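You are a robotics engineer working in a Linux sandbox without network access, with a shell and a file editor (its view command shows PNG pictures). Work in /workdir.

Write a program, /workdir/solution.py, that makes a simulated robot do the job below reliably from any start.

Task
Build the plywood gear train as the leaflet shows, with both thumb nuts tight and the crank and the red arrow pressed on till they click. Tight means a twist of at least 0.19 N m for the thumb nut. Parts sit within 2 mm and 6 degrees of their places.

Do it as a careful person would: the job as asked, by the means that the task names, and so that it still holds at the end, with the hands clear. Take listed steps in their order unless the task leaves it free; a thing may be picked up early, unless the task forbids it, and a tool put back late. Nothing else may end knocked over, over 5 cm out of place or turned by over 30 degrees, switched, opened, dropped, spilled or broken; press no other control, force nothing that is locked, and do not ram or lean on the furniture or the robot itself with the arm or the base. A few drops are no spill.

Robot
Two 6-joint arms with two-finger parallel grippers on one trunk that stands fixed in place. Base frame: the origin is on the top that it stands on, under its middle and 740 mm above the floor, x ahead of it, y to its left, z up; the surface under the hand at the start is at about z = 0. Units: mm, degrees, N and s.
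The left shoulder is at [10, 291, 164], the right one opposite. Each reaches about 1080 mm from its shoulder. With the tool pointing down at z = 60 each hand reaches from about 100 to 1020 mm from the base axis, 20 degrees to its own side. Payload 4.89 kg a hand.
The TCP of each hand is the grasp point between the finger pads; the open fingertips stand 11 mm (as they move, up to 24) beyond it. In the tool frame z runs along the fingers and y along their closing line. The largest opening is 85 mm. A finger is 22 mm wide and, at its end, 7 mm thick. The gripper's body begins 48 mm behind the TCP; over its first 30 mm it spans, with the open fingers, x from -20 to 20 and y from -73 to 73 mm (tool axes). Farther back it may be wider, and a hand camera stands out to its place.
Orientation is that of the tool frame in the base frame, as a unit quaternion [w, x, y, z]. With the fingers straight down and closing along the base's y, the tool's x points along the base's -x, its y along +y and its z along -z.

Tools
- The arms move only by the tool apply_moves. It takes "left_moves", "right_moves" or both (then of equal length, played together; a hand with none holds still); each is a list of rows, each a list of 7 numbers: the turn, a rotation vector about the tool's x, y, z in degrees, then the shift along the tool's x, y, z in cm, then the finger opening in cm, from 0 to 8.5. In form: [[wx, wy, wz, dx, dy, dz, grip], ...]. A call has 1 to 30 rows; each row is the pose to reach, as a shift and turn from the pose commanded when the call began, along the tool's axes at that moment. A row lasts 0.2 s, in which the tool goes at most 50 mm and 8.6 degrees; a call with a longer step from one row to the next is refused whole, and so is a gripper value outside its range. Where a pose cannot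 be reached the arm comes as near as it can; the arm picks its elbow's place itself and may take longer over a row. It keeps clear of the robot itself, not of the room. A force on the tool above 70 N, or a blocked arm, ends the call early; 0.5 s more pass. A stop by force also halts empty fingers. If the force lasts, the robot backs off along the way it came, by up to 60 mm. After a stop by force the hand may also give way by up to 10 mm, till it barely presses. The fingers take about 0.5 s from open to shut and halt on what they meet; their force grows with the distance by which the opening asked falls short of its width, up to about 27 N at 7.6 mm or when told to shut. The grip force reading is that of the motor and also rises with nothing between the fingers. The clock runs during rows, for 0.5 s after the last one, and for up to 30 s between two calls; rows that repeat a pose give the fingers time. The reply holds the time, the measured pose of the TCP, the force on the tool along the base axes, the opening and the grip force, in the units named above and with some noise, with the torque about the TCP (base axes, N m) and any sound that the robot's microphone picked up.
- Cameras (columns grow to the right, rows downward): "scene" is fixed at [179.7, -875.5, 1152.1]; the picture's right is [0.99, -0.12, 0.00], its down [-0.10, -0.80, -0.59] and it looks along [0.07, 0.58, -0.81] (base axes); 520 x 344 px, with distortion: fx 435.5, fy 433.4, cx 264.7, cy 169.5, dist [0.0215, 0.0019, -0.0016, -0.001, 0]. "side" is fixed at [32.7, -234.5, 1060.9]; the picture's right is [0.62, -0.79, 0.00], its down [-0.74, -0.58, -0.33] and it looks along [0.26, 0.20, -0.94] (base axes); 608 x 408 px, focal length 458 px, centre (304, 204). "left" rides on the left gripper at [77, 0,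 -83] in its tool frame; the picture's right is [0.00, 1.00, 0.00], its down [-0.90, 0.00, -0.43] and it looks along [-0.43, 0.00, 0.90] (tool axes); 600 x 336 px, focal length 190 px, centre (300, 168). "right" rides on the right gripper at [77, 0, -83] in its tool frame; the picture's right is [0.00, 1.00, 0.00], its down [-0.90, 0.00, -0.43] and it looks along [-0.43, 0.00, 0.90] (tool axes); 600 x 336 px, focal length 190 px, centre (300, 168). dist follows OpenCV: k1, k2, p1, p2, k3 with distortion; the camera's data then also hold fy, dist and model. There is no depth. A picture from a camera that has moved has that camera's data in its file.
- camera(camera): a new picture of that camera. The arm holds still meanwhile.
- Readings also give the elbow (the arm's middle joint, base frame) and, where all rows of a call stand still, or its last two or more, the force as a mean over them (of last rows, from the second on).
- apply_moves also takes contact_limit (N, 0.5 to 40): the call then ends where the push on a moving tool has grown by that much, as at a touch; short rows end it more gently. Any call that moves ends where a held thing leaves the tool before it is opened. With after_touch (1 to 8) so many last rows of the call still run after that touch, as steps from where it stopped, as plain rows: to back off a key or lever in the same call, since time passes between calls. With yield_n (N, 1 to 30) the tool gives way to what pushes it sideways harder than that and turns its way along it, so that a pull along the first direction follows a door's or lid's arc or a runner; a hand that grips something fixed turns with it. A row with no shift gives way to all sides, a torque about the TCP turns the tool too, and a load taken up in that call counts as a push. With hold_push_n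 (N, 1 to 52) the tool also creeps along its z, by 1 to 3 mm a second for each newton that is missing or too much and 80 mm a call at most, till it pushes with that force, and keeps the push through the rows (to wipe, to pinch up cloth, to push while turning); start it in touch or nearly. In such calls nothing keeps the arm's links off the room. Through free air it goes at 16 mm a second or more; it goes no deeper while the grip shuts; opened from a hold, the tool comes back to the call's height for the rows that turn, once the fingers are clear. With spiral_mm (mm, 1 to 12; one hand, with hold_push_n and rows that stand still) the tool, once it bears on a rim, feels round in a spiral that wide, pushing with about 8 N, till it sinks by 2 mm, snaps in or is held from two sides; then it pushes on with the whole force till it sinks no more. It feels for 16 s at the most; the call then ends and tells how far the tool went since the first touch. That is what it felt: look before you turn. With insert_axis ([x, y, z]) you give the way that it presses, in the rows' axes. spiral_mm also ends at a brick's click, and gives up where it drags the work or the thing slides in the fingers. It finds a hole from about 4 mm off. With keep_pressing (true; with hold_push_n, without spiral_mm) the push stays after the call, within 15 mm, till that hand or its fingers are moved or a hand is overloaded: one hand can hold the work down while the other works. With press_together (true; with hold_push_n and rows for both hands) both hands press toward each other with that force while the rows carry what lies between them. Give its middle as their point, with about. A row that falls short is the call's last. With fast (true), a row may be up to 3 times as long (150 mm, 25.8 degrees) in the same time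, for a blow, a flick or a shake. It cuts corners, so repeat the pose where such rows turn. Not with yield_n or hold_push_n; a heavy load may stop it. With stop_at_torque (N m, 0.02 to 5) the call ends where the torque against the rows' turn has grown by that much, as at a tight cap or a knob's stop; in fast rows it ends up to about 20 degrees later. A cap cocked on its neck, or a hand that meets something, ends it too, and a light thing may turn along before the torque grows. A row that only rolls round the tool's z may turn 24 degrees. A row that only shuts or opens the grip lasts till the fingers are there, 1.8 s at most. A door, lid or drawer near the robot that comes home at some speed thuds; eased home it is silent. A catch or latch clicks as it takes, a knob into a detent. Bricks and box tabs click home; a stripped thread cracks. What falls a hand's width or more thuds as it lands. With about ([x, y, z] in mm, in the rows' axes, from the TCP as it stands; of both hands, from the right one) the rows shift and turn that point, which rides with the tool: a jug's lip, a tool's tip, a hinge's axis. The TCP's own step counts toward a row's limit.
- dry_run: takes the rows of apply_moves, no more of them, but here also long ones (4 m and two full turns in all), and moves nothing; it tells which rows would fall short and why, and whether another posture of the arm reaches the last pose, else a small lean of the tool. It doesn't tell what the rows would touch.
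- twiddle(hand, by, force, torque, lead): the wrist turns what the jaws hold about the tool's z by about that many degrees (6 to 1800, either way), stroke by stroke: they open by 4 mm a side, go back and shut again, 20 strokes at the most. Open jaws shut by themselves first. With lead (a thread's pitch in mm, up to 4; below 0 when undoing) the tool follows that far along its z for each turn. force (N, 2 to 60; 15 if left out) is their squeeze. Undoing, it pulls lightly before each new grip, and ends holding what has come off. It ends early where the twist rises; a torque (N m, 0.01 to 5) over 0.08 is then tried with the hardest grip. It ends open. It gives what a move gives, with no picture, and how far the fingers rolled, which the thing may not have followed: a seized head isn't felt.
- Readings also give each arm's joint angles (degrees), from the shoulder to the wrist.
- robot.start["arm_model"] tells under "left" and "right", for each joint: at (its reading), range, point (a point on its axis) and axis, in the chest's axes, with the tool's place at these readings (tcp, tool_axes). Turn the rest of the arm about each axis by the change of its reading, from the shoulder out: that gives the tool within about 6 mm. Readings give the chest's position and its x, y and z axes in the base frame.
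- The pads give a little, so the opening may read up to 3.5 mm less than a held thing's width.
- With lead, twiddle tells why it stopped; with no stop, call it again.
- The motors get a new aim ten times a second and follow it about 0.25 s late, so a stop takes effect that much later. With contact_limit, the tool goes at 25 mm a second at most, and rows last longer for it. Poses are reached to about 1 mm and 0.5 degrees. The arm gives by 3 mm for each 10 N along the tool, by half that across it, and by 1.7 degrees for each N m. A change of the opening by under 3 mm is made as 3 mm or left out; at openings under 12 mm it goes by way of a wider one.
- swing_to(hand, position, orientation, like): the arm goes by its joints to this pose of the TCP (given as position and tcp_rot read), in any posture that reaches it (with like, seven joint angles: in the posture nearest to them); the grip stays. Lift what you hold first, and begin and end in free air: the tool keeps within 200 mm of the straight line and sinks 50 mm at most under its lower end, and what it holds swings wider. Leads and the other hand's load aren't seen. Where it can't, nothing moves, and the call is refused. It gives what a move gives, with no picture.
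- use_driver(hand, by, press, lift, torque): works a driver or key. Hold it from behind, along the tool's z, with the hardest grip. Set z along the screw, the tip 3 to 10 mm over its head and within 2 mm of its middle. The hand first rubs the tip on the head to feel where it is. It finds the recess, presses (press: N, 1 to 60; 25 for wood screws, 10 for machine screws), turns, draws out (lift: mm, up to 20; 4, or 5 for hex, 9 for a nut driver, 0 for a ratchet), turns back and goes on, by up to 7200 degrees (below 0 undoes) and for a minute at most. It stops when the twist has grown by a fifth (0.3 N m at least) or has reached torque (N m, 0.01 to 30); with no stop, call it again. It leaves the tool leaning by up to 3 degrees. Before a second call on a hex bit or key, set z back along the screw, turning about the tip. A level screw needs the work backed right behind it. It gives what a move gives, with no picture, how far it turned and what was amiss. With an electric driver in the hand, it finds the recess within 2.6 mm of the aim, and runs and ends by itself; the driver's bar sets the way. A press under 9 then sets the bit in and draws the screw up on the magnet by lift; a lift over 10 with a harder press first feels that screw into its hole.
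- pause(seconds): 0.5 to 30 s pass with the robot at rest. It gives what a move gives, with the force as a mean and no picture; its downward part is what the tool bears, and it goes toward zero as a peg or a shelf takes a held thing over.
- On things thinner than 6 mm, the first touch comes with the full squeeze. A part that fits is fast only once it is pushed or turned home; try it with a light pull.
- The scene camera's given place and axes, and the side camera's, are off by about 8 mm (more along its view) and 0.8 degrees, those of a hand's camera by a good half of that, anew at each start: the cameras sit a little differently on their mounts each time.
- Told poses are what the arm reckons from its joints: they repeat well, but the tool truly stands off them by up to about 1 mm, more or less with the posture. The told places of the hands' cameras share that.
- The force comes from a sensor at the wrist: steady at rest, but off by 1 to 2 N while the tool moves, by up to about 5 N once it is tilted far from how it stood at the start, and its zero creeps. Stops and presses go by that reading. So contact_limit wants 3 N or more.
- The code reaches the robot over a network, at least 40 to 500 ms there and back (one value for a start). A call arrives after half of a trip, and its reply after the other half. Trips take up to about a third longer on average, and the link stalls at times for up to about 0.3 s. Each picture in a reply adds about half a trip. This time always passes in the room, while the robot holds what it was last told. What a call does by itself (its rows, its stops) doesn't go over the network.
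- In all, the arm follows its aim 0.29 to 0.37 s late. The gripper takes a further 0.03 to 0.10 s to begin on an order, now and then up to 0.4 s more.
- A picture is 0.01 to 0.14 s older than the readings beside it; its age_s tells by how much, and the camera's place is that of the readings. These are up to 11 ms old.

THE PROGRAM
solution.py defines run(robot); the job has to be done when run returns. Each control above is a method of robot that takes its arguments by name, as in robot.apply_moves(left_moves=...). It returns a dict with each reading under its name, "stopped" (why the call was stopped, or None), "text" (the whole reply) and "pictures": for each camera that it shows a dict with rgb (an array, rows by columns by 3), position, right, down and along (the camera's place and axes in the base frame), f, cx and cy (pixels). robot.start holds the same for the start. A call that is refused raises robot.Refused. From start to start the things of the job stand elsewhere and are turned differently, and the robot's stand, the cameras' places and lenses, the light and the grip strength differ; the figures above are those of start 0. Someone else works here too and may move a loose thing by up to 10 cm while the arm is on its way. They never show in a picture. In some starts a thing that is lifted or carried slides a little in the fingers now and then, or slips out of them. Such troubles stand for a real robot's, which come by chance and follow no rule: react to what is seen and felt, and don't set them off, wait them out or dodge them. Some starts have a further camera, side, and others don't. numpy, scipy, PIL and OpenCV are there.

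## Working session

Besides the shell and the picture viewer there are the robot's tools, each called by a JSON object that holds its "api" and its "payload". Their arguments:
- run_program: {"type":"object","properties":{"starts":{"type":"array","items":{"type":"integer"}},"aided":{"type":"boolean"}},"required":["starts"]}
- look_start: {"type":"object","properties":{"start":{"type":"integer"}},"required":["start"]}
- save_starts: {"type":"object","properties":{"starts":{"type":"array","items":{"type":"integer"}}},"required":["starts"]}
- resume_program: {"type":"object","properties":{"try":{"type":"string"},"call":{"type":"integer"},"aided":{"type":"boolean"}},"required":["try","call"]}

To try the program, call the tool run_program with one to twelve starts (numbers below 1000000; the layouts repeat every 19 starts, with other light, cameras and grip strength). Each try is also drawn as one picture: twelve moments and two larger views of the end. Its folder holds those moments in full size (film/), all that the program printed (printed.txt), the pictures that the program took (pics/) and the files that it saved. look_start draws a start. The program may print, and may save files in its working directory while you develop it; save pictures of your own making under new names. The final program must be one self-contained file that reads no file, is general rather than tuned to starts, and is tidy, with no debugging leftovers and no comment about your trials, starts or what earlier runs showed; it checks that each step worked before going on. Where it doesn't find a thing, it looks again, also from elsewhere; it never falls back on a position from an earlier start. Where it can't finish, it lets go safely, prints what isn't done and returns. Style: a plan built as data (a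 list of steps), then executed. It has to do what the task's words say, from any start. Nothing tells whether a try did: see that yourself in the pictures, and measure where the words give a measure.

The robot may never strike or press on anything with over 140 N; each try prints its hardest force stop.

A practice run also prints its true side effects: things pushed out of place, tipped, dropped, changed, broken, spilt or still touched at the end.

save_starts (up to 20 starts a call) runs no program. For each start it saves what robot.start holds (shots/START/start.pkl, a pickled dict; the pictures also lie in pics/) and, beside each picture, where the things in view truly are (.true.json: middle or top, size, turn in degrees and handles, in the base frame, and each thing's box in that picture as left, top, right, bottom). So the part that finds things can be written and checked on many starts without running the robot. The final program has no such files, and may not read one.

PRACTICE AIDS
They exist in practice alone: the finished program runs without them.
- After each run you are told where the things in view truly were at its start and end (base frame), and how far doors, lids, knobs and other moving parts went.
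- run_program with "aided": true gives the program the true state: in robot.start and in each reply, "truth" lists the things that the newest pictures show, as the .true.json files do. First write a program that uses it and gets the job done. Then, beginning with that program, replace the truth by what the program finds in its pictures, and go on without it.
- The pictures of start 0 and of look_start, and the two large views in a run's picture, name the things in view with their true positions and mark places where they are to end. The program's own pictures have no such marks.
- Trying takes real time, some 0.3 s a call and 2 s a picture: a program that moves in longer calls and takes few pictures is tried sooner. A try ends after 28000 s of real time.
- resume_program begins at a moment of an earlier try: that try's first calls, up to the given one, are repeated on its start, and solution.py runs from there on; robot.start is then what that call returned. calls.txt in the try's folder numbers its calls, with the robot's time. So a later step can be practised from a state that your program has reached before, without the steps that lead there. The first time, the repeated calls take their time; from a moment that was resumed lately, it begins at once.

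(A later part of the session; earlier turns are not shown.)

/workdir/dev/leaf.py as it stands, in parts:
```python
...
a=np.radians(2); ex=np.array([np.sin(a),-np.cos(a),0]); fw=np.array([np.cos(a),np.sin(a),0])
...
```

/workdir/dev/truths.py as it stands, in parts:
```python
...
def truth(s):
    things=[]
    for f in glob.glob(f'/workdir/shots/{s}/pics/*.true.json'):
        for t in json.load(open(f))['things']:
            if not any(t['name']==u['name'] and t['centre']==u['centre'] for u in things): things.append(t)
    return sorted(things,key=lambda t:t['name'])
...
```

```bash
cd /workdir && cat src/d_vision.py src/d_vision2.py
```

```text
# ----------------------------------------------------------------------------
# Seeing: shapes are laid over the hand cameras' pictures and moved till they fit.
# ----------------------------------------------------------------------------

FLAT = (30, 30, 0.3, 0.1, 0.1, 20)      # how far a fit may move a pose: x, y, z and the three turns
LYING = (30, 30, 1, 20, 20, 20)
FREE = (30, 30, 10, 20, 20, 20)


def ramp(value, low, high):
    return np.clip((value - low) / (high - low), 0, 1)


def sample(image, pixels, mode=cv2.INTER_LINEAR):
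    return cv2.remap(image, pixels.astype("f4"), None, mode, borderMode=cv2.BORDER_CONSTANT)


class View:
    """A picture from a hand's camera, with the parts of the robot that may be in it."""

    def __init__(self, picture, arm, other):
        told = frame(picture["right"], picture["down"], picture["along"], picture["position"])
        self.arm = arm
        self.tool = told @ inverse(CAMERA_MOUNT)
        self.tool[:3, 3] = arm.pose[:3, 3]
        self.fingers = [solid.moved(self.tool) for solid in finger_solids(arm.opening)]
        self.links = np.vstack([arm.balls()[0, :24], other.balls()[0]])
        self.rgb = np.asarray(picture["rgb"])
        self.size = np.array(self.rgb.shape[1::-1])
        self.f, self.centre = picture["f"], np.array([picture["cx"], picture["cy"]]) - 0.5
        self.smooth = cv2.GaussianBlur(self.rgb.astype("f4"), (0, 0), 0.6)
        self.light = self.smooth.mean(2)
        faint = 3 + 0.09 * cv2.blur(self.light, (9, 9))[..., None]
        self.slopes = [cv2.Scharr(self.smooth, -1, dx, 1 - dx) / (32 * faint) for dx in (1, 0)]
        logs = np.log(self.smooth + 6)
        self.chroma = logs[..., ::2] - logs[..., 1:2]
        self.paints = {}

    @property
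    def camera(self):
        return self.tool @ self.arm.mount

    def pixels(self, local):
        """Where points, given in the camera's frame, fall in the picture."""
        return local[..., :2] / np.maximum(local[..., 2:], 1e-3) * self.f + self.centre

    def project(self, points):
        return self.pixels(apply(inverse(self.camera), points))

    def ground(self, pixels, z):
        """Where the rays through the pixels reach that height."""
        camera = self.camera
        rays = np.concatenate([(pixels - self.centre) / self.f, np.ones(pixels.shape[:-1] + (1,))], -1)
        rays = rays @ camera[:3, :3].T
        return camera[:3, 3] + rays * ((z - camera[2, 3]) / np.minimum(rays[..., 2], -1e-3))[..., None]

    def sees(self, points, solids=(), grow=1.5):
        """Which points are in the picture and hidden neither by the robot nor by the solids."""
        eye, pixels = self.camera[:3, 3], self.project(points)
        seen = ((pixels > 1) & (pixels < self.size - 2)).all(1)
        rays, toward_links = points - eye, self.links[:, :3] - eye
        along = np.clip(unit(rays) @ toward_links.T, 0, np.linalg.norm(rays, axis=1)[:, None])
        closest = (toward_links ** 2).sum(1) - 2 * along * (unit(rays) @ toward_links.T) + along ** 2
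        seen &= (closest > self.links[:, 3] ** 2).all(1)
        for solid in self.fingers:
            seen &= ~solid.hides(eye, points, 1.5)
        for solid in solids:
            seen &= ~solid.hides(eye, points, grow)
        return seen

    def paint(self, colour):
        """How well each pixel agrees with the colour, from 0 to 1."""
        if colour not in self.paints:
            pale, deep, spread = map(np.float32, PAINTS[colour])
            off = self.chroma - np.float32(self.arm.cast) - pale
            off -= np.clip(off @ (deep - pale) / norm(deep - pale) ** 2, 0, 1)[..., None] * (deep - pale)
            agreement = 1 / (1 + ((off ** 2).sum(2) / spread ** 2) ** 2)
            if colour in ("white", "grey", "wood", "brass", "yellow"):
                glare = ramp(self.light, 215, 238)
                agreement = np.maximum(agreement, glare * (0.9 if colour in ("white", "wood") else 0.6))
            if colour in ("white", "black"):
                window = 1 + 2 * round(32 * self.f / max(self.camera[2, 3], 130))
                contrast = self.light / (cv2.medianBlur(self.light.astype("u1"), window) + 1.0)
                agreement *= ramp(contrast, 0.95, 1.2) if colour == "white" else ramp(contrast, 0.9, 0.65)
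            self.paints[colour] = agreement.astype("f4")
        return self.paints[colour]

    def edge_maps(self):
        """For eight directions, stacked: how clear an edge of that direction is near each pixel."""
        gx, gy = self.slopes
        xx, xy, yy = (gx * gx).sum(2), (gx * gy).sum(2), (gy * gy).sum(2)
        maps = []
        for c, s, _ in (np.float32(toward(22.5 * k)) for k in range(8)):
            across = np.maximum(xx * s * s - 2 * xy * c * s + yy * c * c, 0)
            clarity = across / (across + 1) * (across / (xx + yy + 1e-6)) ** 3
            maps.append(np.maximum(clarity, 1.2 * cv2.GaussianBlur(clarity, (0, 0), 2)).astype("f2"))
        return np.array(maps)

    def open_pixels(self, solids):
        """Where in the picture the table is hidden neither by the robot nor by the solids."""
        pixels = np.dstack(np.meshgrid(*(np.arange(1.5, size, 4) for size in self.size)))
        seen = self.sees(self.ground(pixels, 0).reshape(-1, 3), solids).reshape(pixels.shape[:2])
        return cv2.resize(seen.astype("f4"), tuple(self.size))

    def nearest_edges(self, pixels, normals, width):
        """How far along each normal the picture's nearest matching edge lies, and how clear it is."""
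        steps = np.arange(-round(5 * width + 2), round(5 * width + 2) + 1) / 2
        lines = pixels[:, None] + steps[:, None] * normals[:, None]
        gx, gy = (sample(slope, lines, cv2.INTER_CUBIC) for slope in self.slopes)
        across = ((gx * normals[:, :1, None] + gy * normals[:, 1:, None]) ** 2).sum(2)
        strength = np.sqrt(across)
        peaks = (strength[:, 1:-1] >= strength[:, :-2]) & (strength[:, 1:-1] >= strength[:, 2:])
        clarity = strength / (strength + 1) * (across / ((gx ** 2 + gy ** 2).sum(2) + 1e-6)) ** 2
        clarity = clarity[:, 1:-1] * peaks
        best, rows = (clarity * np.exp(-0.5 * (steps[1:-1] / width) ** 2)).argmax(1), np.arange(len(pixels))
        a, b, c = (strength[rows, best + k] for k in range(3))
        finer = 0.25 * (a - c) / np.minimum(a - 2 * b + c, -1e-6) * peaks[rows, best]
        return steps[best + 1] + finer, clarity[rows, best]

    def compare(self, kind, pose, solids, width):
        """The kind's seen edge points, how their places in the picture change as they move, their
        offsets from the picture's edges, and the trust in these."""
        camera = self.camera
        eye = apply(inverse(pose), camera[:3, 3])
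        points, along, lengths = (column[0] for column in kind.shape.outline(eye[None]))
        seen = lengths > 0
        for solid in kind.shape.solids:
            seen &= ~solid.hides(eye, points, -0.7)
        points, along = apply(pose, points[seen]), along[seen] @ pose[:3, :3].T
        seen = self.sees(points, solids)
        if not seen.any():
            return np.zeros((0, 3)), np.zeros((0, 3)), np.zeros(0), np.zeros(0)
        points, along = points[seen], along[seen]
        local = apply(inverse(camera), points)
        pixels = self.pixels(local)
        normals = unit(self.project(points + 0.1 * along) - pixels)[:, ::-1] * (1, -1)
        offsets, clarity = self.nearest_edges(pixels, normals, width)
        pulls = np.column_stack([normals, -(normals * local[:, :2]).sum(1) / local[:, 2]]) * self.f / local[:, 2:]
        return points, pulls @ camera[:3, :3].T, offsets, clarity / (1 + (offsets / (0.6 * width)) ** 2)


def leverage(axes, points, pulls):
    """How shifts along and turns about the axes move the points in the picture."""
    points, pulls = apply(inverse(axes), points), pulls @ axes[:3, :3]
    return np.hstack([pulls, np.radians(np.cross(points, pulls))])


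def near(solids, place, reach):
    return [solid for solid in solids if solid.distance(place) < reach]


def fit(kind, start, views, solids=(), spread=FREE, widths=(3, 2, 1.5, 1, 1), axes=None):
    """Moves a pose till the kind's edges lie on the pictures'. Returns it with the share that do."""
    middle = apply(start, kind.middle)
    axes = shift(middle) if axes is None else axes
    solids = near(solids, middle, kind.radius + 90)
    stiffness = np.diag(1 / np.square(spread))
    change, pose = np.zeros(6), start
    for width in widths:
        points, pulls, offsets, trust = map(np.concatenate, zip(*(view.compare(kind, pose, solids, width)
                                                                  for view in views)))
        if len(trust) < 10:
            return start, 0.0
        rows = leverage(shift(axes[:3, :3] @ change[:3]) @ axes, points, pulls)
        change += np.linalg.solve(rows.T * trust @ rows + stiffness, rows.T @ (trust * offsets) - stiffness @ change)
        pose = axes @ nudge(change) @ inverse(axes) @ start
    return pose, float(trust.mean())


def calibrate(arm, pose, views, solids):
    """Fits the base's pose together with the way that the arm's camera sits on its mount."""
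    stiffness = np.diag(1 / np.square([30, 30, 20, 4, 4, 6, 0.5, 0.5, 0.5]))
    change, start = np.zeros(9), pose
    for width in (8, 8, 6, 5, 4, 3, 2, 1.5, 1, 1, 1):
        normal, right_side, support = stiffness.copy(), -stiffness @ change, []
        for view in views:
            points, pulls, offsets, trust = view.compare(BASE, pose, solids, width)
            rows = np.hstack([leverage(shift(pose[:3, 3]), points, pulls)[:, [0, 1, 5]],
                              -leverage(view.camera, points, pulls)])
            normal += rows.T * trust @ rows
            right_side += rows.T @ (trust * offsets)
            support.extend(trust)
        change += np.linalg.solve(normal, right_side)
        pose = shift(*change[:2], 0) @ start @ turn(change[2] * Z)
        arm.mount = CAMERA_MOUNT @ nudge(change[3:])
    return pose, float(np.mean(support or [0]))


def colour_cast(view):
    """How far the camera's colours are off, judged by the mat."""
    table = np.array([(x, y, 0) for x in range(130, 480, 10) for y in range(-450, 550, 10)], float)
    chroma = sample(view.chroma, view.project(table[view.sees(table)])[None])[0]
    green = np.array([-0.22, -0.18])
    for spread in (0.25, 0.15, 0.1, 0.1):
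        green = np.median(chroma[np.linalg.norm(chroma - green, axis=1) < spread], axis=0)
    return green - (-0.28, -0.125)


def left_edge(views):
    """Where the green mat ends on the left, at the wall."""
    ys = np.arange(450.0, 1000.0, 4)
    edges = []
    for view, x in itertools.product(views, range(150, 500, 50)):
        points = np.column_stack([np.full(len(ys), x), ys, 0 * ys])
        green, seen = -sample(view.chroma, view.project(points)[None])[0, :, 0], view.sees(points)
        step = np.r_[-np.ones(6), np.ones(6)]
        drop = np.convolve(green, step, "same") * (np.convolve(seen, np.abs(step), "same") == len(step))
        if drop.max() > 0.6:
            edges.append(ys[drop.argmax()])
    return float(np.median(edges)) if len(edges) > 2 else None


# ----------------------------------------------------------------------------
# Searching: colour tells where to look, and many poses are tried there.
# ----------------------------------------------------------------------------

TABLE = (90, 560, -700, 760)        # where things are looked for: x and y from and to
PLAIN = 0.62                        # how sure a find is that needs no rival
SUPPORTS = {GEAR_BOARD: BOARD_TOP, BRIDGE_BOARD: BOARD_TOP, BASE: PLATE_TOP}


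def rotations(vectors):
    return Rotation.from_rotvec(vectors, degrees=True).as_matrix()


class Search:
    """A search in some pictures, among things that are already known."""

    def __init__(self, views, known):
        self.views = views
        self.known = []
        self.solids = []
        self.open = {view: view.open_pixels([]) for view in views}
        self.random = np.random.default_rng(0)
        for thing in known:
            self.add(thing)

    def add(self, thing):
        """What a known thing covers in the pictures is left out from now on; boards are searched on."""
        self.known.append(thing)
        if thing.kind not in (GEAR_BOARD, BRIDGE_BOARD):
            self.solids += thing.solids()
            for view, solid in itertools.product(self.views, thing.solids()):
                corners = apply(inverse(view.camera) @ solid.pose, solid.corners(1.0))
                if corners[:, 2].max() > 30:
                    corners[:, 2] = np.maximum(corners[:, 2], 30)
                    cv2.fillConvexPoly(self.open[view], cv2.convexHull(view.pixels(corners).round().astype("i4")), 0)

    def floor(self, kind, points):
        """The height at which the kind would rest at the points."""
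        heights = np.zeros(points.shape[:-1])
        for thing in self.known:
            if thing.kind in SUPPORTS:
                local = np.abs((points[..., :2] - thing.pose[:2, 3]) @ thing.pose[:2, :2])
                top = CRADLE_TOP if (kind, thing.kind) == (BRIDGE, BRIDGE_BOARD) else SUPPORTS[thing.kind]
                heights[(local < thing.kind.shape.solids[0].half[:2] - 2.5).all(-1)] = top
        return heights

    def resting(self, kind, turns, anchors, places):
        """Poses with these turns, with the anchor points over these places, let down onto the table."""
        poses = np.tile(np.eye(4), (len(turns), 1, 1))
        poses[:, :3, :3] = turns
        poses[:, :2, 3] = places - (turns @ anchors[..., None])[:, :2, 0]
        if not kind.yaws:
            hull = kind.hull @ turns.transpose(0, 2, 1) + poses[:, None, :3, 3]
            poses[:, 2, 3] = (self.floor(kind, hull) - hull[..., 2]).max(1)
        return poses

    def seeds(self, kind, area):
        """Places in the area with a patch of the kind's colour, the likeliest first."""
        colour, size = kind.colour, kind.patch_size
        step = max(2.5, size / 12)
        grid = np.dstack(np.meshgrid(np.arange(*area[:2], step), np.arange(*area[2:], step), 0.0))
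        grid[..., 2] = self.floor(kind, grid) + kind.patch_height
        total, weight = 0, 0.02
        for view in self.views:
            pixels = view.project(grid)
            seen = sample(self.open[view], pixels) * (250 / np.linalg.norm(grid - view.camera[:3, 3], axis=2)) ** 3
            total, weight = total + seen * sample(view.paint(colour), pixels), weight + seen
        middle, around = (cv2.GaussianBlur(total / weight, (0, 0), k * size / step) for k in (0.4, 1.2))
        response = middle - around
        peaks = (response > 0.07) & (response >= cv2.dilate(response, np.ones((1 + int(2 * size / step),) * 2)))
        peaks &= response > 0.25 * response.max()
        return grid[peaks][np.argsort(-response[peaks])][:10]

    def best_views(self, kind, place, count):
        """The views that show most of the kind at that place."""
        ring = place + np.column_stack([circle(0.7 * kind.radius, corners=12), np.zeros(12)])
        worth = {view: sample(self.open[view], view.project(ring)[None]).mean() ** 2
                 / (norm(view.camera[:3, 3] - place) + kind.radius) for view in self.views}
        ranked = sorted(self.views, key=worth.get, reverse=True)[:count]
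        return [view for view in ranked if worth[view] > 0.4 * worth[ranked[0]]]

    def scores(self, kind, poses, views):
        """How much of the right colours and edges each pose covers."""
        shape, total = kind.shape, np.zeros(len(poses))
        for view in views:
            local = inverse(view.camera) @ poses
            turns, origins = local[:, :3, :3].transpose(0, 2, 1), local[:, None, :3, 3]
            eyes = -(origins @ local[:, :3, :3])[:, 0]
            for colour, spots in shape.spots.items():
                pixels = view.pixels(spots[:, :3] @ turns + origins)
                worth = (sample(view.paint(colour), pixels) - 0.4) * sample(self.open[view], pixels)
                area = np.maximum(cosines(eyes, spots[:, :3], spots[:, 3:6]), 0) * spots[:, 6]
                total += 2 * (worth * area).sum(1) / spots[:, 6].sum() / len(shape.spots)
            points, along, lengths = shape.outline(eyes, 1 + len(shape.edges) // 130 * 2)
            points = points @ turns + origins
            pixels = view.pixels(points)
            along = (view.pixels(points + along @ turns) - pixels) * points[..., 2:] / view.f
            sector = np.round(np.arctan2(along[..., 1], along[..., 0]) * 8 / np.pi).astype(int) % 8
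            column, row = np.moveaxis(np.clip(pixels + 0.5, 0, view.size - 1).astype(int), 2, 0)
            worth = (view.edge_maps[sector, row, column] - 0.3) * sample(self.open[view], pixels)
            total += 2 * (worth * lengths * np.linalg.norm(along, axis=2)).sum(1) / shape.edges[:, 12].sum()
        return total / len(views)

    def climb(self, kind, turns, seed, views, tilting, keep=10, brood=20):
        """Starts from each turn at the seed and improves the best poses by trial. Returns them, the best first."""
        anchor, size = kind.patch.mean(0), kind.patch_size
        anchors = anchor + (self.random.choice(kind.patch, len(turns)) - anchor) * self.random.random((len(turns), 1))
        poses = self.resting(kind, turns, anchors, seed[:2])
        poses = poses[np.argsort(-self.scores(kind, poses, views))[:keep]]
        for scale in (1, 0.8, 0.6, 0.4, 0.3, 0.2, 0.12, 0.07):
            young = np.repeat(poses, brood, 0)
            steps = self.random.normal(0, scale, (len(young), 5)) * (np.arange(len(young)) % brood > 0)[:, None]
            turns = rotations(steps[:, 2:] * (tilting, tilting, 1) * min(13, 700 / kind.radius)) @ young[:, :3, :3]
            places = (young[:, :3, :3] @ anchor + young[:, :3, 3])[:, :2] + steps[:, :2] * (2 + 0.2 * size)
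            young = self.resting(kind, turns, anchor, places)
            scores = self.scores(kind, young, views).reshape(-1, brood)
            poses = young[scores.argmax(1) + brood * np.arange(len(scores))]
        return poses[np.argsort(-scores.max(1))]

    def polish(self, kind, pose, views):
        """Fits a pose to the edges. Returns it and how sure it is."""
        if kind.period and kind is not LEAFLET:
            spins = pose @ np.array([turn(angle * Z) for angle in np.arange(0, kind.period, 2.0)])
            pose = spins[self.scores(kind, spins, views).argmax()]
        level = wrap(tilt_of(pose), 180) ** 2 < 1
        large = kind.radius > 100
        widths = (8, 5, 3, 2, 1.5, 1, 1) if large else (2.5, 2, 1.5, 1, 1)
        pose, support = fit(kind, pose, views, self.solids, FLAT if level else LYING, widths)
        return pose, support + 0.3 * self.scores(kind, pose[None], views)[0]

    def examine(self, kind, seed):
        """The pose that fits best at the seed, and how sure it is."""
        large = kind.radius > 100
        views = self.best_views(kind, seed, 4 if large else 3)
        if not views:
            return None, 0.0
        upright = rotations(np.outer(np.linspace(*kind.yaws or (0, 360), 900 if large else 180), Z))
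        starts = [(upright, False)]
        if not kind.yaws:
            starts.append((Rotation.random(700, self.random).as_matrix(), True))
            if not kind.reversible:
                starts.append((upright @ rotations([180, 0, 0]), False))
        found = []
        for turns, tilting in starts:
            poses = self.climb(kind, turns, seed, views, tilting, keep=12 if tilting else 6)
            for pose in poses[:3 if tilting or large else 1]:
                pose, sure = self.polish(kind, pose, views)
                found.append((pose, sure - 0.03 * tilting))
        return max(found, key=lambda result: result[1])

    def find(self, kind, area=TABLE):
        """The likeliest thing of the kind in the area, or None, and how sure that is."""
        best, surest = None, 0.0
        for seed in self.seeds(kind, area):
            pose, sure = self.examine(kind, seed)
            if sure > surest:
                best, surest = Thing(kind, pose), sure
            if sure > PLAIN and kind.radius < 100:
                break
        return best, surest
```

```bash
cd /workdir && cat dev/t2.py dev/data.py dev/c6.py dev/fake.py dev/f1.py dev/build.py
```

```text
import sys,pickle,time
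LAY=[([287.0, -39.0], [576.0, -71.0], -88.0), ([308.0, 38.0], [604.0, 50.0], -90.0), ([231.0, 34.0], [563.0, 1.0], -91.0), ([312.0, 42.0], [594.0, 25.0], -89.0), ([327.0, 146.0], [589.0, 197.0], -94.0), ([274.0, 168.0], [598.0, 115.0], -90.0), ([275.0, -51.0], [618.0, -100.0], -90.0), ([292.0, 3.0], [561.0, -45.0], -90.0), ([330.0, -49.0], [574.0, -10.0], -91.0), ([314.0, 50.0], [608.0, 17.0], -90.0), ([295.0, 71.0], [585.0, 99.0], -85.0), ([268.0, 55.0], [523.0, 86.0], -90.0), ([321.0, -31.0], [602.0, -36.0], -85.0), ([320.0, 95.0], [581.0, 140.0], -89.0), ([281.0, -86.0], [601.0, -94.0], -91.0), ([311.0, 139.0], [603.0, 127.0], -94.0), ([324.0, 62.0], [612.0, 96.0], -90.0), ([322.0, -9.0], [595.0, -20.0], -96.0), ([287.0, -57.0], [614.0, -39.0], -90.0)]
def viewpoint(rig,arm,target,distance,sides,leans=(0,10,-10,20,30),pixel=(0,-0.2)):
    poses=[]
    for lean in leans:
      for side in sides:
        p=pointing_down((0,0,0),side,lean); c=p@arm.mount
        poses.append(shift(np.array(target)-c[:3,3]-c[:3,:3]@unit([*pixel,1])*distance)@p)
    poses=np.array(poses); g=rig.gaps(arm,poses,OPEN,rig.solids())
    for p,gap in zip(poses,g):
        if gap>20:
            way=rig.route(arm,p)
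            if way is not None: return way
@dataclass(eq=False)
class Thing:
    kind: Kind
    pose: np.ndarray
    def solids(self): return [s.moved(self.pose) for s in self.kind.shape.solids]
def run(robot):
    sys.stdout=open('log.txt','w')
    rig=Rig(robot); shots=[]; truth={}; parts={}
    def note(r):
        for t in (r.get('truth') or []):
            truth[t['name']]=t; parts[t['name'],tuple(t['centre'][:2])]=t
    def shot(arm,tag):
        rig.call('pause',seconds=.5)
        r=robot.camera(camera=arm.name); note(r)
        p=dict(r['pictures'][arm.name]); p.update(cam=arm.name,tag=tag,tool=arm.pose.copy(),width=arm.opening,other=rig.other(arm).pose.copy())
        shots.append(p)
        T=frame(p['right'],p['down'],p['along'],p['position'])@inverse(CAMERA_MOUNT)
        print(tag,arm.name,np.round(arm.pose[:3,3]),'cam-tcp',np.round(T[:3,3]-arm.pose[:3,3],2),np.round(turn_of(inverse(arm.pose)@T),2))
        return View(p,arm,rig.other(arm))
    note(robot.start)
    try:
      for arm in rig.arms:
        rig.glide(arm,shift(0,0,max(0,340-arm.pose[2,3]))@arm.pose,44)
      rig.walls=[box(400,800,-900,900,0,280)]
      todo=list(rig.arms)
      for k in range(2):
        for arm in list(todo):
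            way=rig.route(arm,pointing_down((330,250*arm.side,340),180))
            if way is not None: rig.follow(arm,way); todo.remove(arm)
      V=[shot(arm,'high') for arm in rig.arms]
      wall=left_edge(V); print('wall',wall)
      rig.walls=[box(-500,900,wall,wall+50,0,1500)]
      l=min(LAY,key=lambda l:norm(np.array(l[0])-truth['gear train base']['centre'][:2])); rig.things.append(Thing(LEAFLET,flat(*l[1],0,l[2])@shift(0,-96.5,0)))
      t=truth['gear train base']; base=Thing(BASE,flat(*t['centre'][:2],0,t['yaw'])); rig.things.append(base)
      homes={'left':pointing_down((330,min(wall-210,520),260),180+20),'right':pointing_down((300,-520,260),180-20)}
      for arm in rig.arms:
        rig.travel(rig.other(arm),homes[rig.other(arm).name])
        for side in(90,180,270,0):
            way=viewpoint(rig,arm,base.pose[:3,3]+20*Z,230,[side,side+20,side-20,side+40,side-40])
            if way is None: print('no view',side); continue
            rig.follow(arm,way); shot(arm,'base')
        mid=wall-690
        for x,y in((210,160),(400,160),(400,330),(400,500),(210,500),(210,330)):
            way=viewpoint(rig,arm,(x,mid+y*arm.side,10),280,[s*arm.side for s in ((-90,-60,-120,-30,-150,0,180) if x<300 else(-90,-120,180,-60))],(10,0,20,-10))
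            if way is None: print('no view',x,y); continue
            rig.follow(arm,way); shot(arm,'low')
        rig.walls.append(box(100,500,-700,700,0,60))
        for t in sorted(parts.values(),key=lambda t:t['centre'][1]):
            if any(k in t['name'] for k in('base','board','leaflet')) or (t['centre'][1]>mid)!=(arm.side>0): continue
            az=heading(np.array(t['centre'])-arm.root)
            way=viewpoint(rig,arm,t['centre'],200,[az+a for a in(180,140,220,90,-90,40,-40)],(0,10,-10,20,-20,30,-30))
            if way is None: print('no view',t['name']); continue
            rig.follow(arm,way); shot(arm,t['name'])
        rig.walls.pop()
    finally:
      pickle.dump(shots,open('shots.pkl','wb')); pickle.dump(parts,open('parts.pkl','wb')); sys.stdout.flush()
import pickle,glob,sys,os,time
sys.path.insert(0,'/workdir/dev')
from build import build
exec(build())
from truths import truth
KINDS={k.name:k for k in(BASE,SHORT_SPACER,TALL_SPACER,SLEEVE,NUT,PINION,OUTPUT_GEAR,DOUBLE_GEAR,BRIDGE,CRANK,ARROW)}
KINDS.update({'gear train base':BASE,'gear parts board':GEAR_BOARD,'bridge parts board':BRIDGE_BOARD,'gear train leaflet':LEAFLET})
RUNS={int(r.split('start')[1]):r for r in sorted(glob.glob('/workdir/runs/00[78]_start*')) if os.path.exists(r+'/shots.pkl') and os.path.getsize(r+'/shots.pkl')>3e6}
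def load(s):
    st=pickle.load(open(f'/workdir/shots/{s%19}/start.pkl','rb')); A={n:Arm(n,st) for n in('left','right')}
    V=[]
    for p in pickle.load(open(RUNS[s]+'/shots.pkl','rb')):
        a=A[p['cam']]; o=A['left' if p['cam']=='right' else 'right']; a.pose=p['tool']; o.pose=p['other']; v=View(p,a,o); v.tag=p['tag']; V.append(v)
    T=truth(s%19)
    for t in pickle.load(open(RUNS[s]+'/parts.pkl','rb')).values():
        if not any(t['name']==u['name'] and norm(np.array(t['centre'])-u['centre'])<4 for u in T): T.append(t)
    return A,V,T
def true_pose(t):
    k=KINDS[t['name']]
    if k is LEAFLET: return flat(*t['centre'][:2],0,t['yaw'])@shift(0,-96.5,0)
    if k in(GEAR_BOARD,BRIDGE_BOARD,BASE): return flat(*t['centre'][:2],0,t['yaw'])
    if t['tilt'] not in(0,180): return None
    p=flat(*t['centre'][:2],t['foot_top_z'][0]+k.height/2,t['yaw'])@turn([t['tilt'],0,0])@shift(-k.middle)
    return p
def overlay(v,items,k=3,pad=14,crop=True):
    im=cv2.resize(v.rgb[...,::-1].copy(),None,fx=k,fy=k,interpolation=cv2.INTER_CUBIC); U=[]
    for kind,pose in items:
        pts,_,off,tr=v.compare(kind,pose,[],1)
        if not len(pts): continue
        uv=v.project(pts); U.append(uv)
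        for p,w in zip(uv,tr): cv2.circle(im,tuple(np.round((p+.5)*k-.5).astype(int).tolist()),1 if k>1 else 0,(255,0,255) if w>.2 else (255,255,0),-1)
    if crop and U:
        U=np.vstack(U); a=np.maximum(U.min(0)-pad,0)*k; b=(U.max(0)+pad)*k; im=im[int(a[1]):int(b[1]),int(a[0]):int(b[0])]
    return im
def sheet(ims,n,w,h,labels=None):
    out=[]
    for i,im in enumerate(ims):
        k=min(w/im.shape[1],h/im.shape[0]); im=cv2.resize(im,None,fx=k,fy=k,interpolation=cv2.INTER_AREA if k<1 else cv2.INTER_CUBIC)[:h,:w]
        t=np.zeros((h,w,3),'u1'); t[:im.shape[0],:im.shape[1]]=im if im.ndim==3 else im[...,None]
        if labels: cv2.putText(t,str(labels[i]),(2,12),0,.42,(0,255,255),1)
        out.append(t)
    while len(out)%n: out.append(out[0]*0)
    return np.vstack([np.hstack(out[i:i+n]) for i in range(0,len(out),n)])
def calibrated(s):
    A,V,T=load(s); b=true_pose([t for t in T if 'base' in t['name']][0]); out={}
    for n,a in A.items():
        vs=[v for v in V if v.arm is a and v.tag in('base',)]
        if vs: out[n]=calibrate(a,b,vs,[])
    return A,V,T,out
def prepared(s):
    A,V,T=load(s); b=true_pose([t for t in T if 'base' in t['name']][0]); ok=[]
    for n,a in A.items():
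        a.cast=colour_cast([v for v in V if v.arm is a][0])
        vs=[v for v in V if v.arm is a and v.tag in('base','low')]
        if vs: calibrate(a,b,vs,[]); ok.append(a)
    return A,[v for v in V if v.arm in ok],T
exec(open('/workdir/dev/data.py').read())
import multiprocessing as mp
cv2.setNumThreads(1)
def err(k,pose,T):
    best=None
    for t in T:
        if KINDS[t['name']] is not k: continue
        c=apply(pose,k.middle) if k is not LEAFLET else apply(pose,(0,96.5,133))
        d=norm((c-t['centre'])[:2 if k.radius>100 else 3]); tl=tilt_of(pose); tt=t['tilt']
        if k.reversible: tl,tt=min(tl,180-tl),min(tt,180-tt)
        y=abs(wrap(yaw_of(pose)-t['yaw'],k.period if k is not PINION else 180)) if k.period and tt==0 else 0
        if best is None or d<best[0]: best=(d,abs(tl-tt),y)
    return best or (999,0,0)
def one(s):
    A,V,T=prepared(s); t0=time.time(); out=[]
    V=[v for v in V if v.tag in('high','base','low')]
    S=Search(V,[]); txt='%d: '%s
    for k,n in((BASE,1),(LEAFLET,1),(BRIDGE_BOARD,1),(GEAR_BOARD,1),(BRIDGE,1),(OUTPUT_GEAR,1),(DOUBLE_GEAR,2),(PINION,1),(ARROW,1),(CRANK,1),(NUT,2),(SLEEVE,2),(SHORT_SPACER,1),(TALL_SPACER,1)):
        t1=time.time()
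        area=TABLE if k is not LEAFLET else (400,640,-400,500)
        txt+=k.name.split()[0][:5]+k.name.split()[-1][0]*(' ' in k.name)
        for i in range(n):
            th,sure=S.find(k,area)
            if th is None: txt+=' none'; continue
            e=err(k,th.pose,T); good=e[0]<(4 if k is not LEAFLET else 8) and e[1]<6 and e[2]<4 or (k is BRIDGE_BOARD and e[0]<4)
            txt+=' %.2f'%sure+('' if good else '!!%.0f,%.0f,%.0f'%e)
            if not good or sure<.45:
                for v in S.best_views(k,th.middle,2): out.append((overlay(v,[(k,th.pose)]),'%d %s %.2f'%(s,k.name,sure)))
            S.add(th)
        if k.radius<100:
            th,sure=S.find(k,area)
            if sure>.35:
                txt+=' (%.2f)'%sure
                for v in S.best_views(k,th.middle,1): out.append((overlay(v,[(k,th.pose)]),'FALSE %d %s %.2f'%(s,k.name,sure)))
        txt+='; '
    return txt+'%.0fs'%(time.time()-t0),out
if __name__=='__main__':
    with mp.Pool(2) as P:
        O=[]
        for t,o in P.imap(one,[int(a) for a in sys.argv[1:]] or sorted(RUNS)): print(t,flush=True); O+=o
    cv2.imwrite('/workdir/v/a.png',sheet([o[0] for o in O[:64]],8,200,170,[o[1] for o in O]))
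# kinematic stand-in for the robot: no pictures, no contacts
import pickle,numpy as np,sys
from scipy.spatial.transform import Rotation as Rot
sys.path.insert(0,'/workdir/dev')
from truths import truth
class Fake:
    class Refused(Exception): pass
    def __init__(s,n):
        s.n=n; s.start=pickle.load(open(f'/workdir/shots/{n}/start.pkl','rb')); s.r=dict(s.start); s.rows=0
    def apply_moves(s,**k):
        for h in('left','right'):
            if h+'_moves' in k:
                rows=np.array(k[h+'_moves']); s.rows+=len(rows); prev=np.zeros(7)
                for r in rows:
                    assert np.linalg.norm(r[3:6]-prev[3:6])<=5.0 and np.degrees((Rot.from_rotvec(prev[:3],degrees=True).inv()*Rot.from_rotvec(r[:3],degrees=True)).magnitude())<=8.6,(r,prev); prev=r
                q=s.r[h+'_tcp_rot']; R=Rot.from_quat([*q[1:],q[0]])
                s.r[h+'_position']=list(s.r[h+'_position']+R.apply(r[3:6]*10)); q=(R*Rot.from_rotvec(r[:3],degrees=True)).as_quat(); s.r[h+'_tcp_rot']=[q[3],*q[:3]]; s.r[h+'_width']=r[6]*10
        return s.r
    def pause(s,**k): return s.r
    def camera(s,camera):
        h=camera; q=s.r[h+'_tcp_rot']; R=Rot.from_quat([*q[1:],q[0]])
        p=dict(s.start['pictures'][h],position=s.r[h+'_position']+R.apply([77,0,-83]),right=R.apply([0,1,0]),down=R.apply([-.9026,0,-.4305]),along=R.apply([-.4305,0,.9026]))
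        return {'pictures':{h:p},'truth':truth(s.n)}
import os,time
exec(open('/workdir/solution.py').read()); exec(open('/workdir/dev/fake.py').read())
os.makedirs('/tmp/w',exist_ok=True); os.chdir('/tmp/w'); out=sys.stdout
for n in range(19):
    left_edge=lambda V:[t for t in truth(n) if 'leaflet' in t['name']][0]['centre'][1]+680
    f=Fake(n); t=time.time()
    try: run(f)
    except Exception as e: print(n,'EXC',repr(e),file=out)
    print(n,f.rows,round(time.time()-t,1),[l.strip() for l in open('log.txt') if 'no view' in l],file=out)
import sys,glob
def build(extra=None,mods=None):
    fs=sorted(glob.glob('/workdir/src/*.py'))
    if mods: fs=[f for f in fs if f.split('/')[-1][0] in mods]
    s=''.join(open(f).read() for f in fs)
    if extra: s+='\n\n'+''.join(open(e).read() for e in extra)
    return s
if __name__=='__main__':
    open('/workdir/solution.py','w').write(build(sys.argv[1:]))
```

View /workdir/start0/pics/000_side.png

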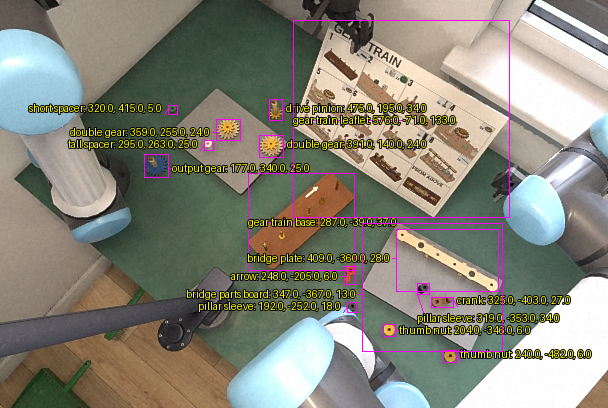

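```bash
cd /workdir && ls v runs runs/008_start31 runs/008_start31/* | head -120; cat dev/truths.py; python -c "
import sys; sys.path.insert(0,'dev')
from truths import truth
for t in truth(0): print(t)
"
```

```text
runs/008_start31/calls.txt
runs/008_start31/film.png
runs/008_start31/log.txt
runs/008_start31/parts.pkl
runs/008_start31/printed.txt
runs/008_start31/shots.pkl
runs/008_start31/solution.py

runs:
002_start5
003_start0
004_start0
004_start10
005_start10
006_start0
006_start14
006_start4
006_start5
006_start6
006_start7
007_start19
007_start20
007_start21
007_start22
007_start23
007_start24
007_start25
007_start26
007_start27
007_start28
008_start19
008_start20
008_start22
008_start24
008_start25
008_start26
008_start28
008_start30
008_start31
008_start34

runs/008_start31:
calls.txt
film
film.png
log.txt
parts.pkl
pics
printed.txt
shots.pkl
solution.py

runs/008_start31/film:
00_0s.png
01_15s.png
02_32s.png
03_47s.png
04_61s.png
05_72s.png
06_79s.png
07_92s.png
08_109s.png
09_121s.png
10_136s.png
11_150s.png

runs/008_start31/pics:
000_left.json
000_left.png
000_right.json
000_right.png
000_scene.json
000_scene.png
000_side.json
000_side.png
007_left.json
007_left.png
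009_right.json
009_right.png
014_left.json
014_left.png
018_left.json
018_left.png
021_left.json
021_left.png
026_left.json
026_left.png
031_left.json
031_left.png
035_left.json
035_left.png
038_left.json
038_left.png
042_left.json
042_left.png
045_left.json
045_left.png
049_left.json
049_left.png
053_left.json
053_left.png
056_left.json
056_left.png
060_left.json
060_left.png
063_left.json
063_left.png
067_left.json
067_left.png
070_left.json
070_left.png
075_right.json
075_right.png
079_right.json
079_right.png
083_right.json
083_right.png
086_right.json
086_right.png
091_right.json
import json,glob,pickle
def truth(s):
    things=[]
    for f in glob.glob(f'/workdir/shots/{s}/pics/*.true.json'):
        for t in json.load(open(f))['things']:
            if not any(t['name']==u['name'] and t['centre']==u['centre'] for u in things): things.append(t)
    return sorted(things,key=lambda t:t['name'])
if __name__=='__main__':
  for s in range(19):
    st=pickle.load(open(f'/workdir/shots/{s}/start.pkl','rb'))
    print('==',s,st['left_position'],st['right_position'],st['chest position'],list(st['pictures']))
    for t in truth(s): print('  ',t['name'],t['centre'],t['size'],t['yaw'],t['tilt'],t['foot_top_z'], {k:v for k,v in t.items() if k not in('name','centre','size','yaw','tilt','foot_top_z','box')} or '')
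{'name': 'arrow', 'centre': [248.0, -205.0, 6.0], 'size': [22.0, 44.0, 12.0], 'yaw': 107.0, 'tilt': 180, 'foot_top_z': [0.0, 12.0], 'box': [344, 266, 355, 284]}
{'name': 'bridge parts board', 'centre': [347.0, -367.0, 13.0], 'size': [270.0, 180.0, 25.0], 'yaw': -83.0, 'tilt': 0, 'foot_top_z': [0.0, 25.0], 'box': [362, 223, 502, 351]}
{'name': 'bridge plate', 'centre': [409.0, -360.0, 28.0], 'size': [252.0, 28.0, 6.0], 'yaw': -83.0, 'tilt': 0, 'foot_top_z': [25.0, 31.0], 'box': [396, 229, 498, 291]}
{'name': 'crank', 'centre': [325.0, -403.0, 27.0], 'size': [22.0, 46.0, 22.0], 'yaw': 46.0, 'tilt': 0, 'foot_top_z': [16.0, 38.0], 'box': [431, 297, 453, 307]}
{'name': 'double gear', 'centre': [359.0, 255.0, 24.0], 'size': [59.0, 59.0, 15.0], 'yaw': -25.0, 'tilt': 0, 'foot_top_z': [16.0, 31.0], 'box': [216, 119, 240, 140]}
{'name': 'double gear', 'centre': [391.0, 140.0, 24.0], 'size': [59.0, 59.0, 15.0], 'yaw': 80.0, 'tilt': 0, 'foot_top_z': [16.0, 31.0], 'box': [259, 135, 283, 157]}
{'name': 'drive pinion', 'centre': [475.0, 195.0, 34.0], 'size': [35.0, 34.0, 69.0], 'yaw': 13.0, 'tilt': 0, 'foot_top_z': [0.0, 69.0], 'box': [269, 99, 282, 120]}
{'name': 'gear train base', 'centre': [287.0, -39.0, 37.0], 'size': [266.0, 90.0, 74.0], 'yaw': 170.0, 'tilt': 0, 'foot_top_z': [0.0, 74.0], 'box': [248, 173, 354, 270]}
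{'name': 'gear train leaflet', 'centre': [576.0, -71.0, 133.0], 'size': [420.0, 193.0, 265.0], 'yaw': -88.0, 'tilt': 0, 'foot_top_z': [0.0, 265.0], 'box': [293, 20, 509, 217]}
{'name': 'output gear', 'centre': [177.0, 340.0, 25.0], 'size': [59.0, 59.0, 51.0], 'yaw': -135.0, 'tilt': 0, 'foot_top_z': [0.0, 51.0], 'box': [144, 154, 168, 177]}
{'name': 'pillar sleeve', 'centre': [192.0, -252.0, 18.0], 'size': [18.0, 18.0, 36.0], 'yaw': -161.0, 'tilt': 0, 'foot_top_z': [0.0, 36.0], 'box': [347, 302, 357, 312]}
{'name': 'pillar sleeve', 'centre': [319.0, -353.0, 34.0], 'size': [18.0, 18.0, 36.0], 'yaw': 39.0, 'tilt': 0, 'foot_top_z': [16.0, 52.0], 'box': [417, 283, 429, 294]}
{'name': 'short spacer', 'centre': [320.0, 415.0, 5.0], 'size': [20.0, 20.0, 9.0], 'yaw': 49.0, 'tilt': 0, 'foot_top_z': [0.0, 9.0], 'box': [168, 105, 177, 114]}
{'name': 'tall spacer', 'centre': [295.0, 263.0, 25.0], 'size': [20.0, 20.0, 18.0], 'yaw': -92.0, 'tilt': 0, 'foot_top_z': [16.0, 34.0], 'box': [204, 140, 213, 150]}
{'name': 'thumb nut', 'centre': [204.0, -346.0, 6.0], 'size': [26.0, 26.0, 12.0], 'yaw': -174.0, 'tilt': 0, 'foot_top_z': [0.0, 12.0], 'box': [383, 324, 395, 336]}
{'name': 'thumb nut', 'centre': [240.0, -482.0, 6.0], 'size': [26.0, 26.0, 12.0], 'yaw': 131.0, 'tilt': 180, 'foot_top_z': [0.0, 12.0], 'box': [443, 350, 456, 362]}
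```

```bash
cd /workdir && ls -la v pics; cat dev/leaf.py; ls runs/002_start5 runs/003_start0 runs/004_start0 runs/005_start10 runs/006_start0; cat runs/008_start31/calls.txt | head -20; cat runs/008_start31/printed.txt
```

```text
pics:
total 8
drwxr-xr-x 2 agent agent 4096 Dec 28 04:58 .
drwxr-xr-x 9 agent agent 4096 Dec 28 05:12 ..

v:
total 3696
drwxr-xr-x 2 agent agent    4096 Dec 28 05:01 .
drwxr-xr-x 9 agent agent    4096 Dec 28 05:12 ..
-rw-r--r-- 1 agent agent 1798828 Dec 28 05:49 a.png
-rw-r--r-- 1 agent agent 1973313 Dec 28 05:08 b.png
import pickle,cv2,numpy as np
S=pickle.load(open('runs/003_start0/shots.pkl','rb'))[1:]
a=np.radians(2); ex=np.array([np.sin(a),-np.cos(a),0]); fw=np.array([np.cos(a),np.sin(a),0])
up=fw*0.454+np.array([0,0,0.891]); o=np.array([576,-71,0])-fw*95
def rect(p,u0,u1,v0,v1,k):
    U,V=np.meshgrid(np.arange(u0,u1,1/k),np.arange(v1,v0,-1/k))
    P=o+U[...,None]*ex+V[...,None]*up-p['position']
    z=P@p['along']; x=P@p['right']/z*p['f']+p['cx']; y=P@p['down']/z*p['f']+p['cy']
    return cv2.remap(p['rgb'][...,::-1].copy(),x.astype('f4'),y.astype('f4'),cv2.INTER_CUBIC)
rows=[]
for r,(ids,v) in enumerate((([3,2,1,0],215),([4,5,6,7],125),([11,10,9,8],45))):
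    rows.append(np.hstack([rect(S[i],-205+c*102,-205+c*102+106,v-45,v+45,4.4) for c,i in enumerate(ids)]))
cv2.imwrite('v/a.png',np.vstack(rows))
runs/002_start5:
pics

runs/003_start0:
calls.txt
film
film.png
pics
printed.txt
shots.pkl
solution.py

runs/004_start0:
calls.txt
film
film.png
pics
printed.txt
shots.pkl
solution.py

runs/005_start10:
calls.txt
film
film.png
log.txt
pics
printed.txt
shots.pkl
solution.py

runs/006_start0:
calls.txt
dry.pkl
film
film.png
log.txt
pics
printed.txt
shots.pkl
solution.py
1 0.9 s apply_moves
2 2.1 s apply_moves
3 4.3 s apply_moves
4 6.5 s apply_moves
5 7.6 s pause
6 7.7 s camera
7 8.9 s pause
8 9.0 s camera
9 11.3 s apply_moves
10 14.7 s apply_moves
11 15.8 s pause
12 15.9 s camera
13 19.3 s apply_moves
14 20.5 s pause
15 20.6 s camera
16 23.8 s apply_moves
17 24.9 s pause
18 25.0 s camera
19 31.9 s apply_moves
20 33.5 s apply_moves
```

```bash
cd /workdir && python dev/leaf.py && python -c "
import cv2; a=cv2.imread('v/a.png'); print(a.shape); cv2.imwrite('v/leaflet.png',a)"
```

```text
(1188, 1868, 3)
```

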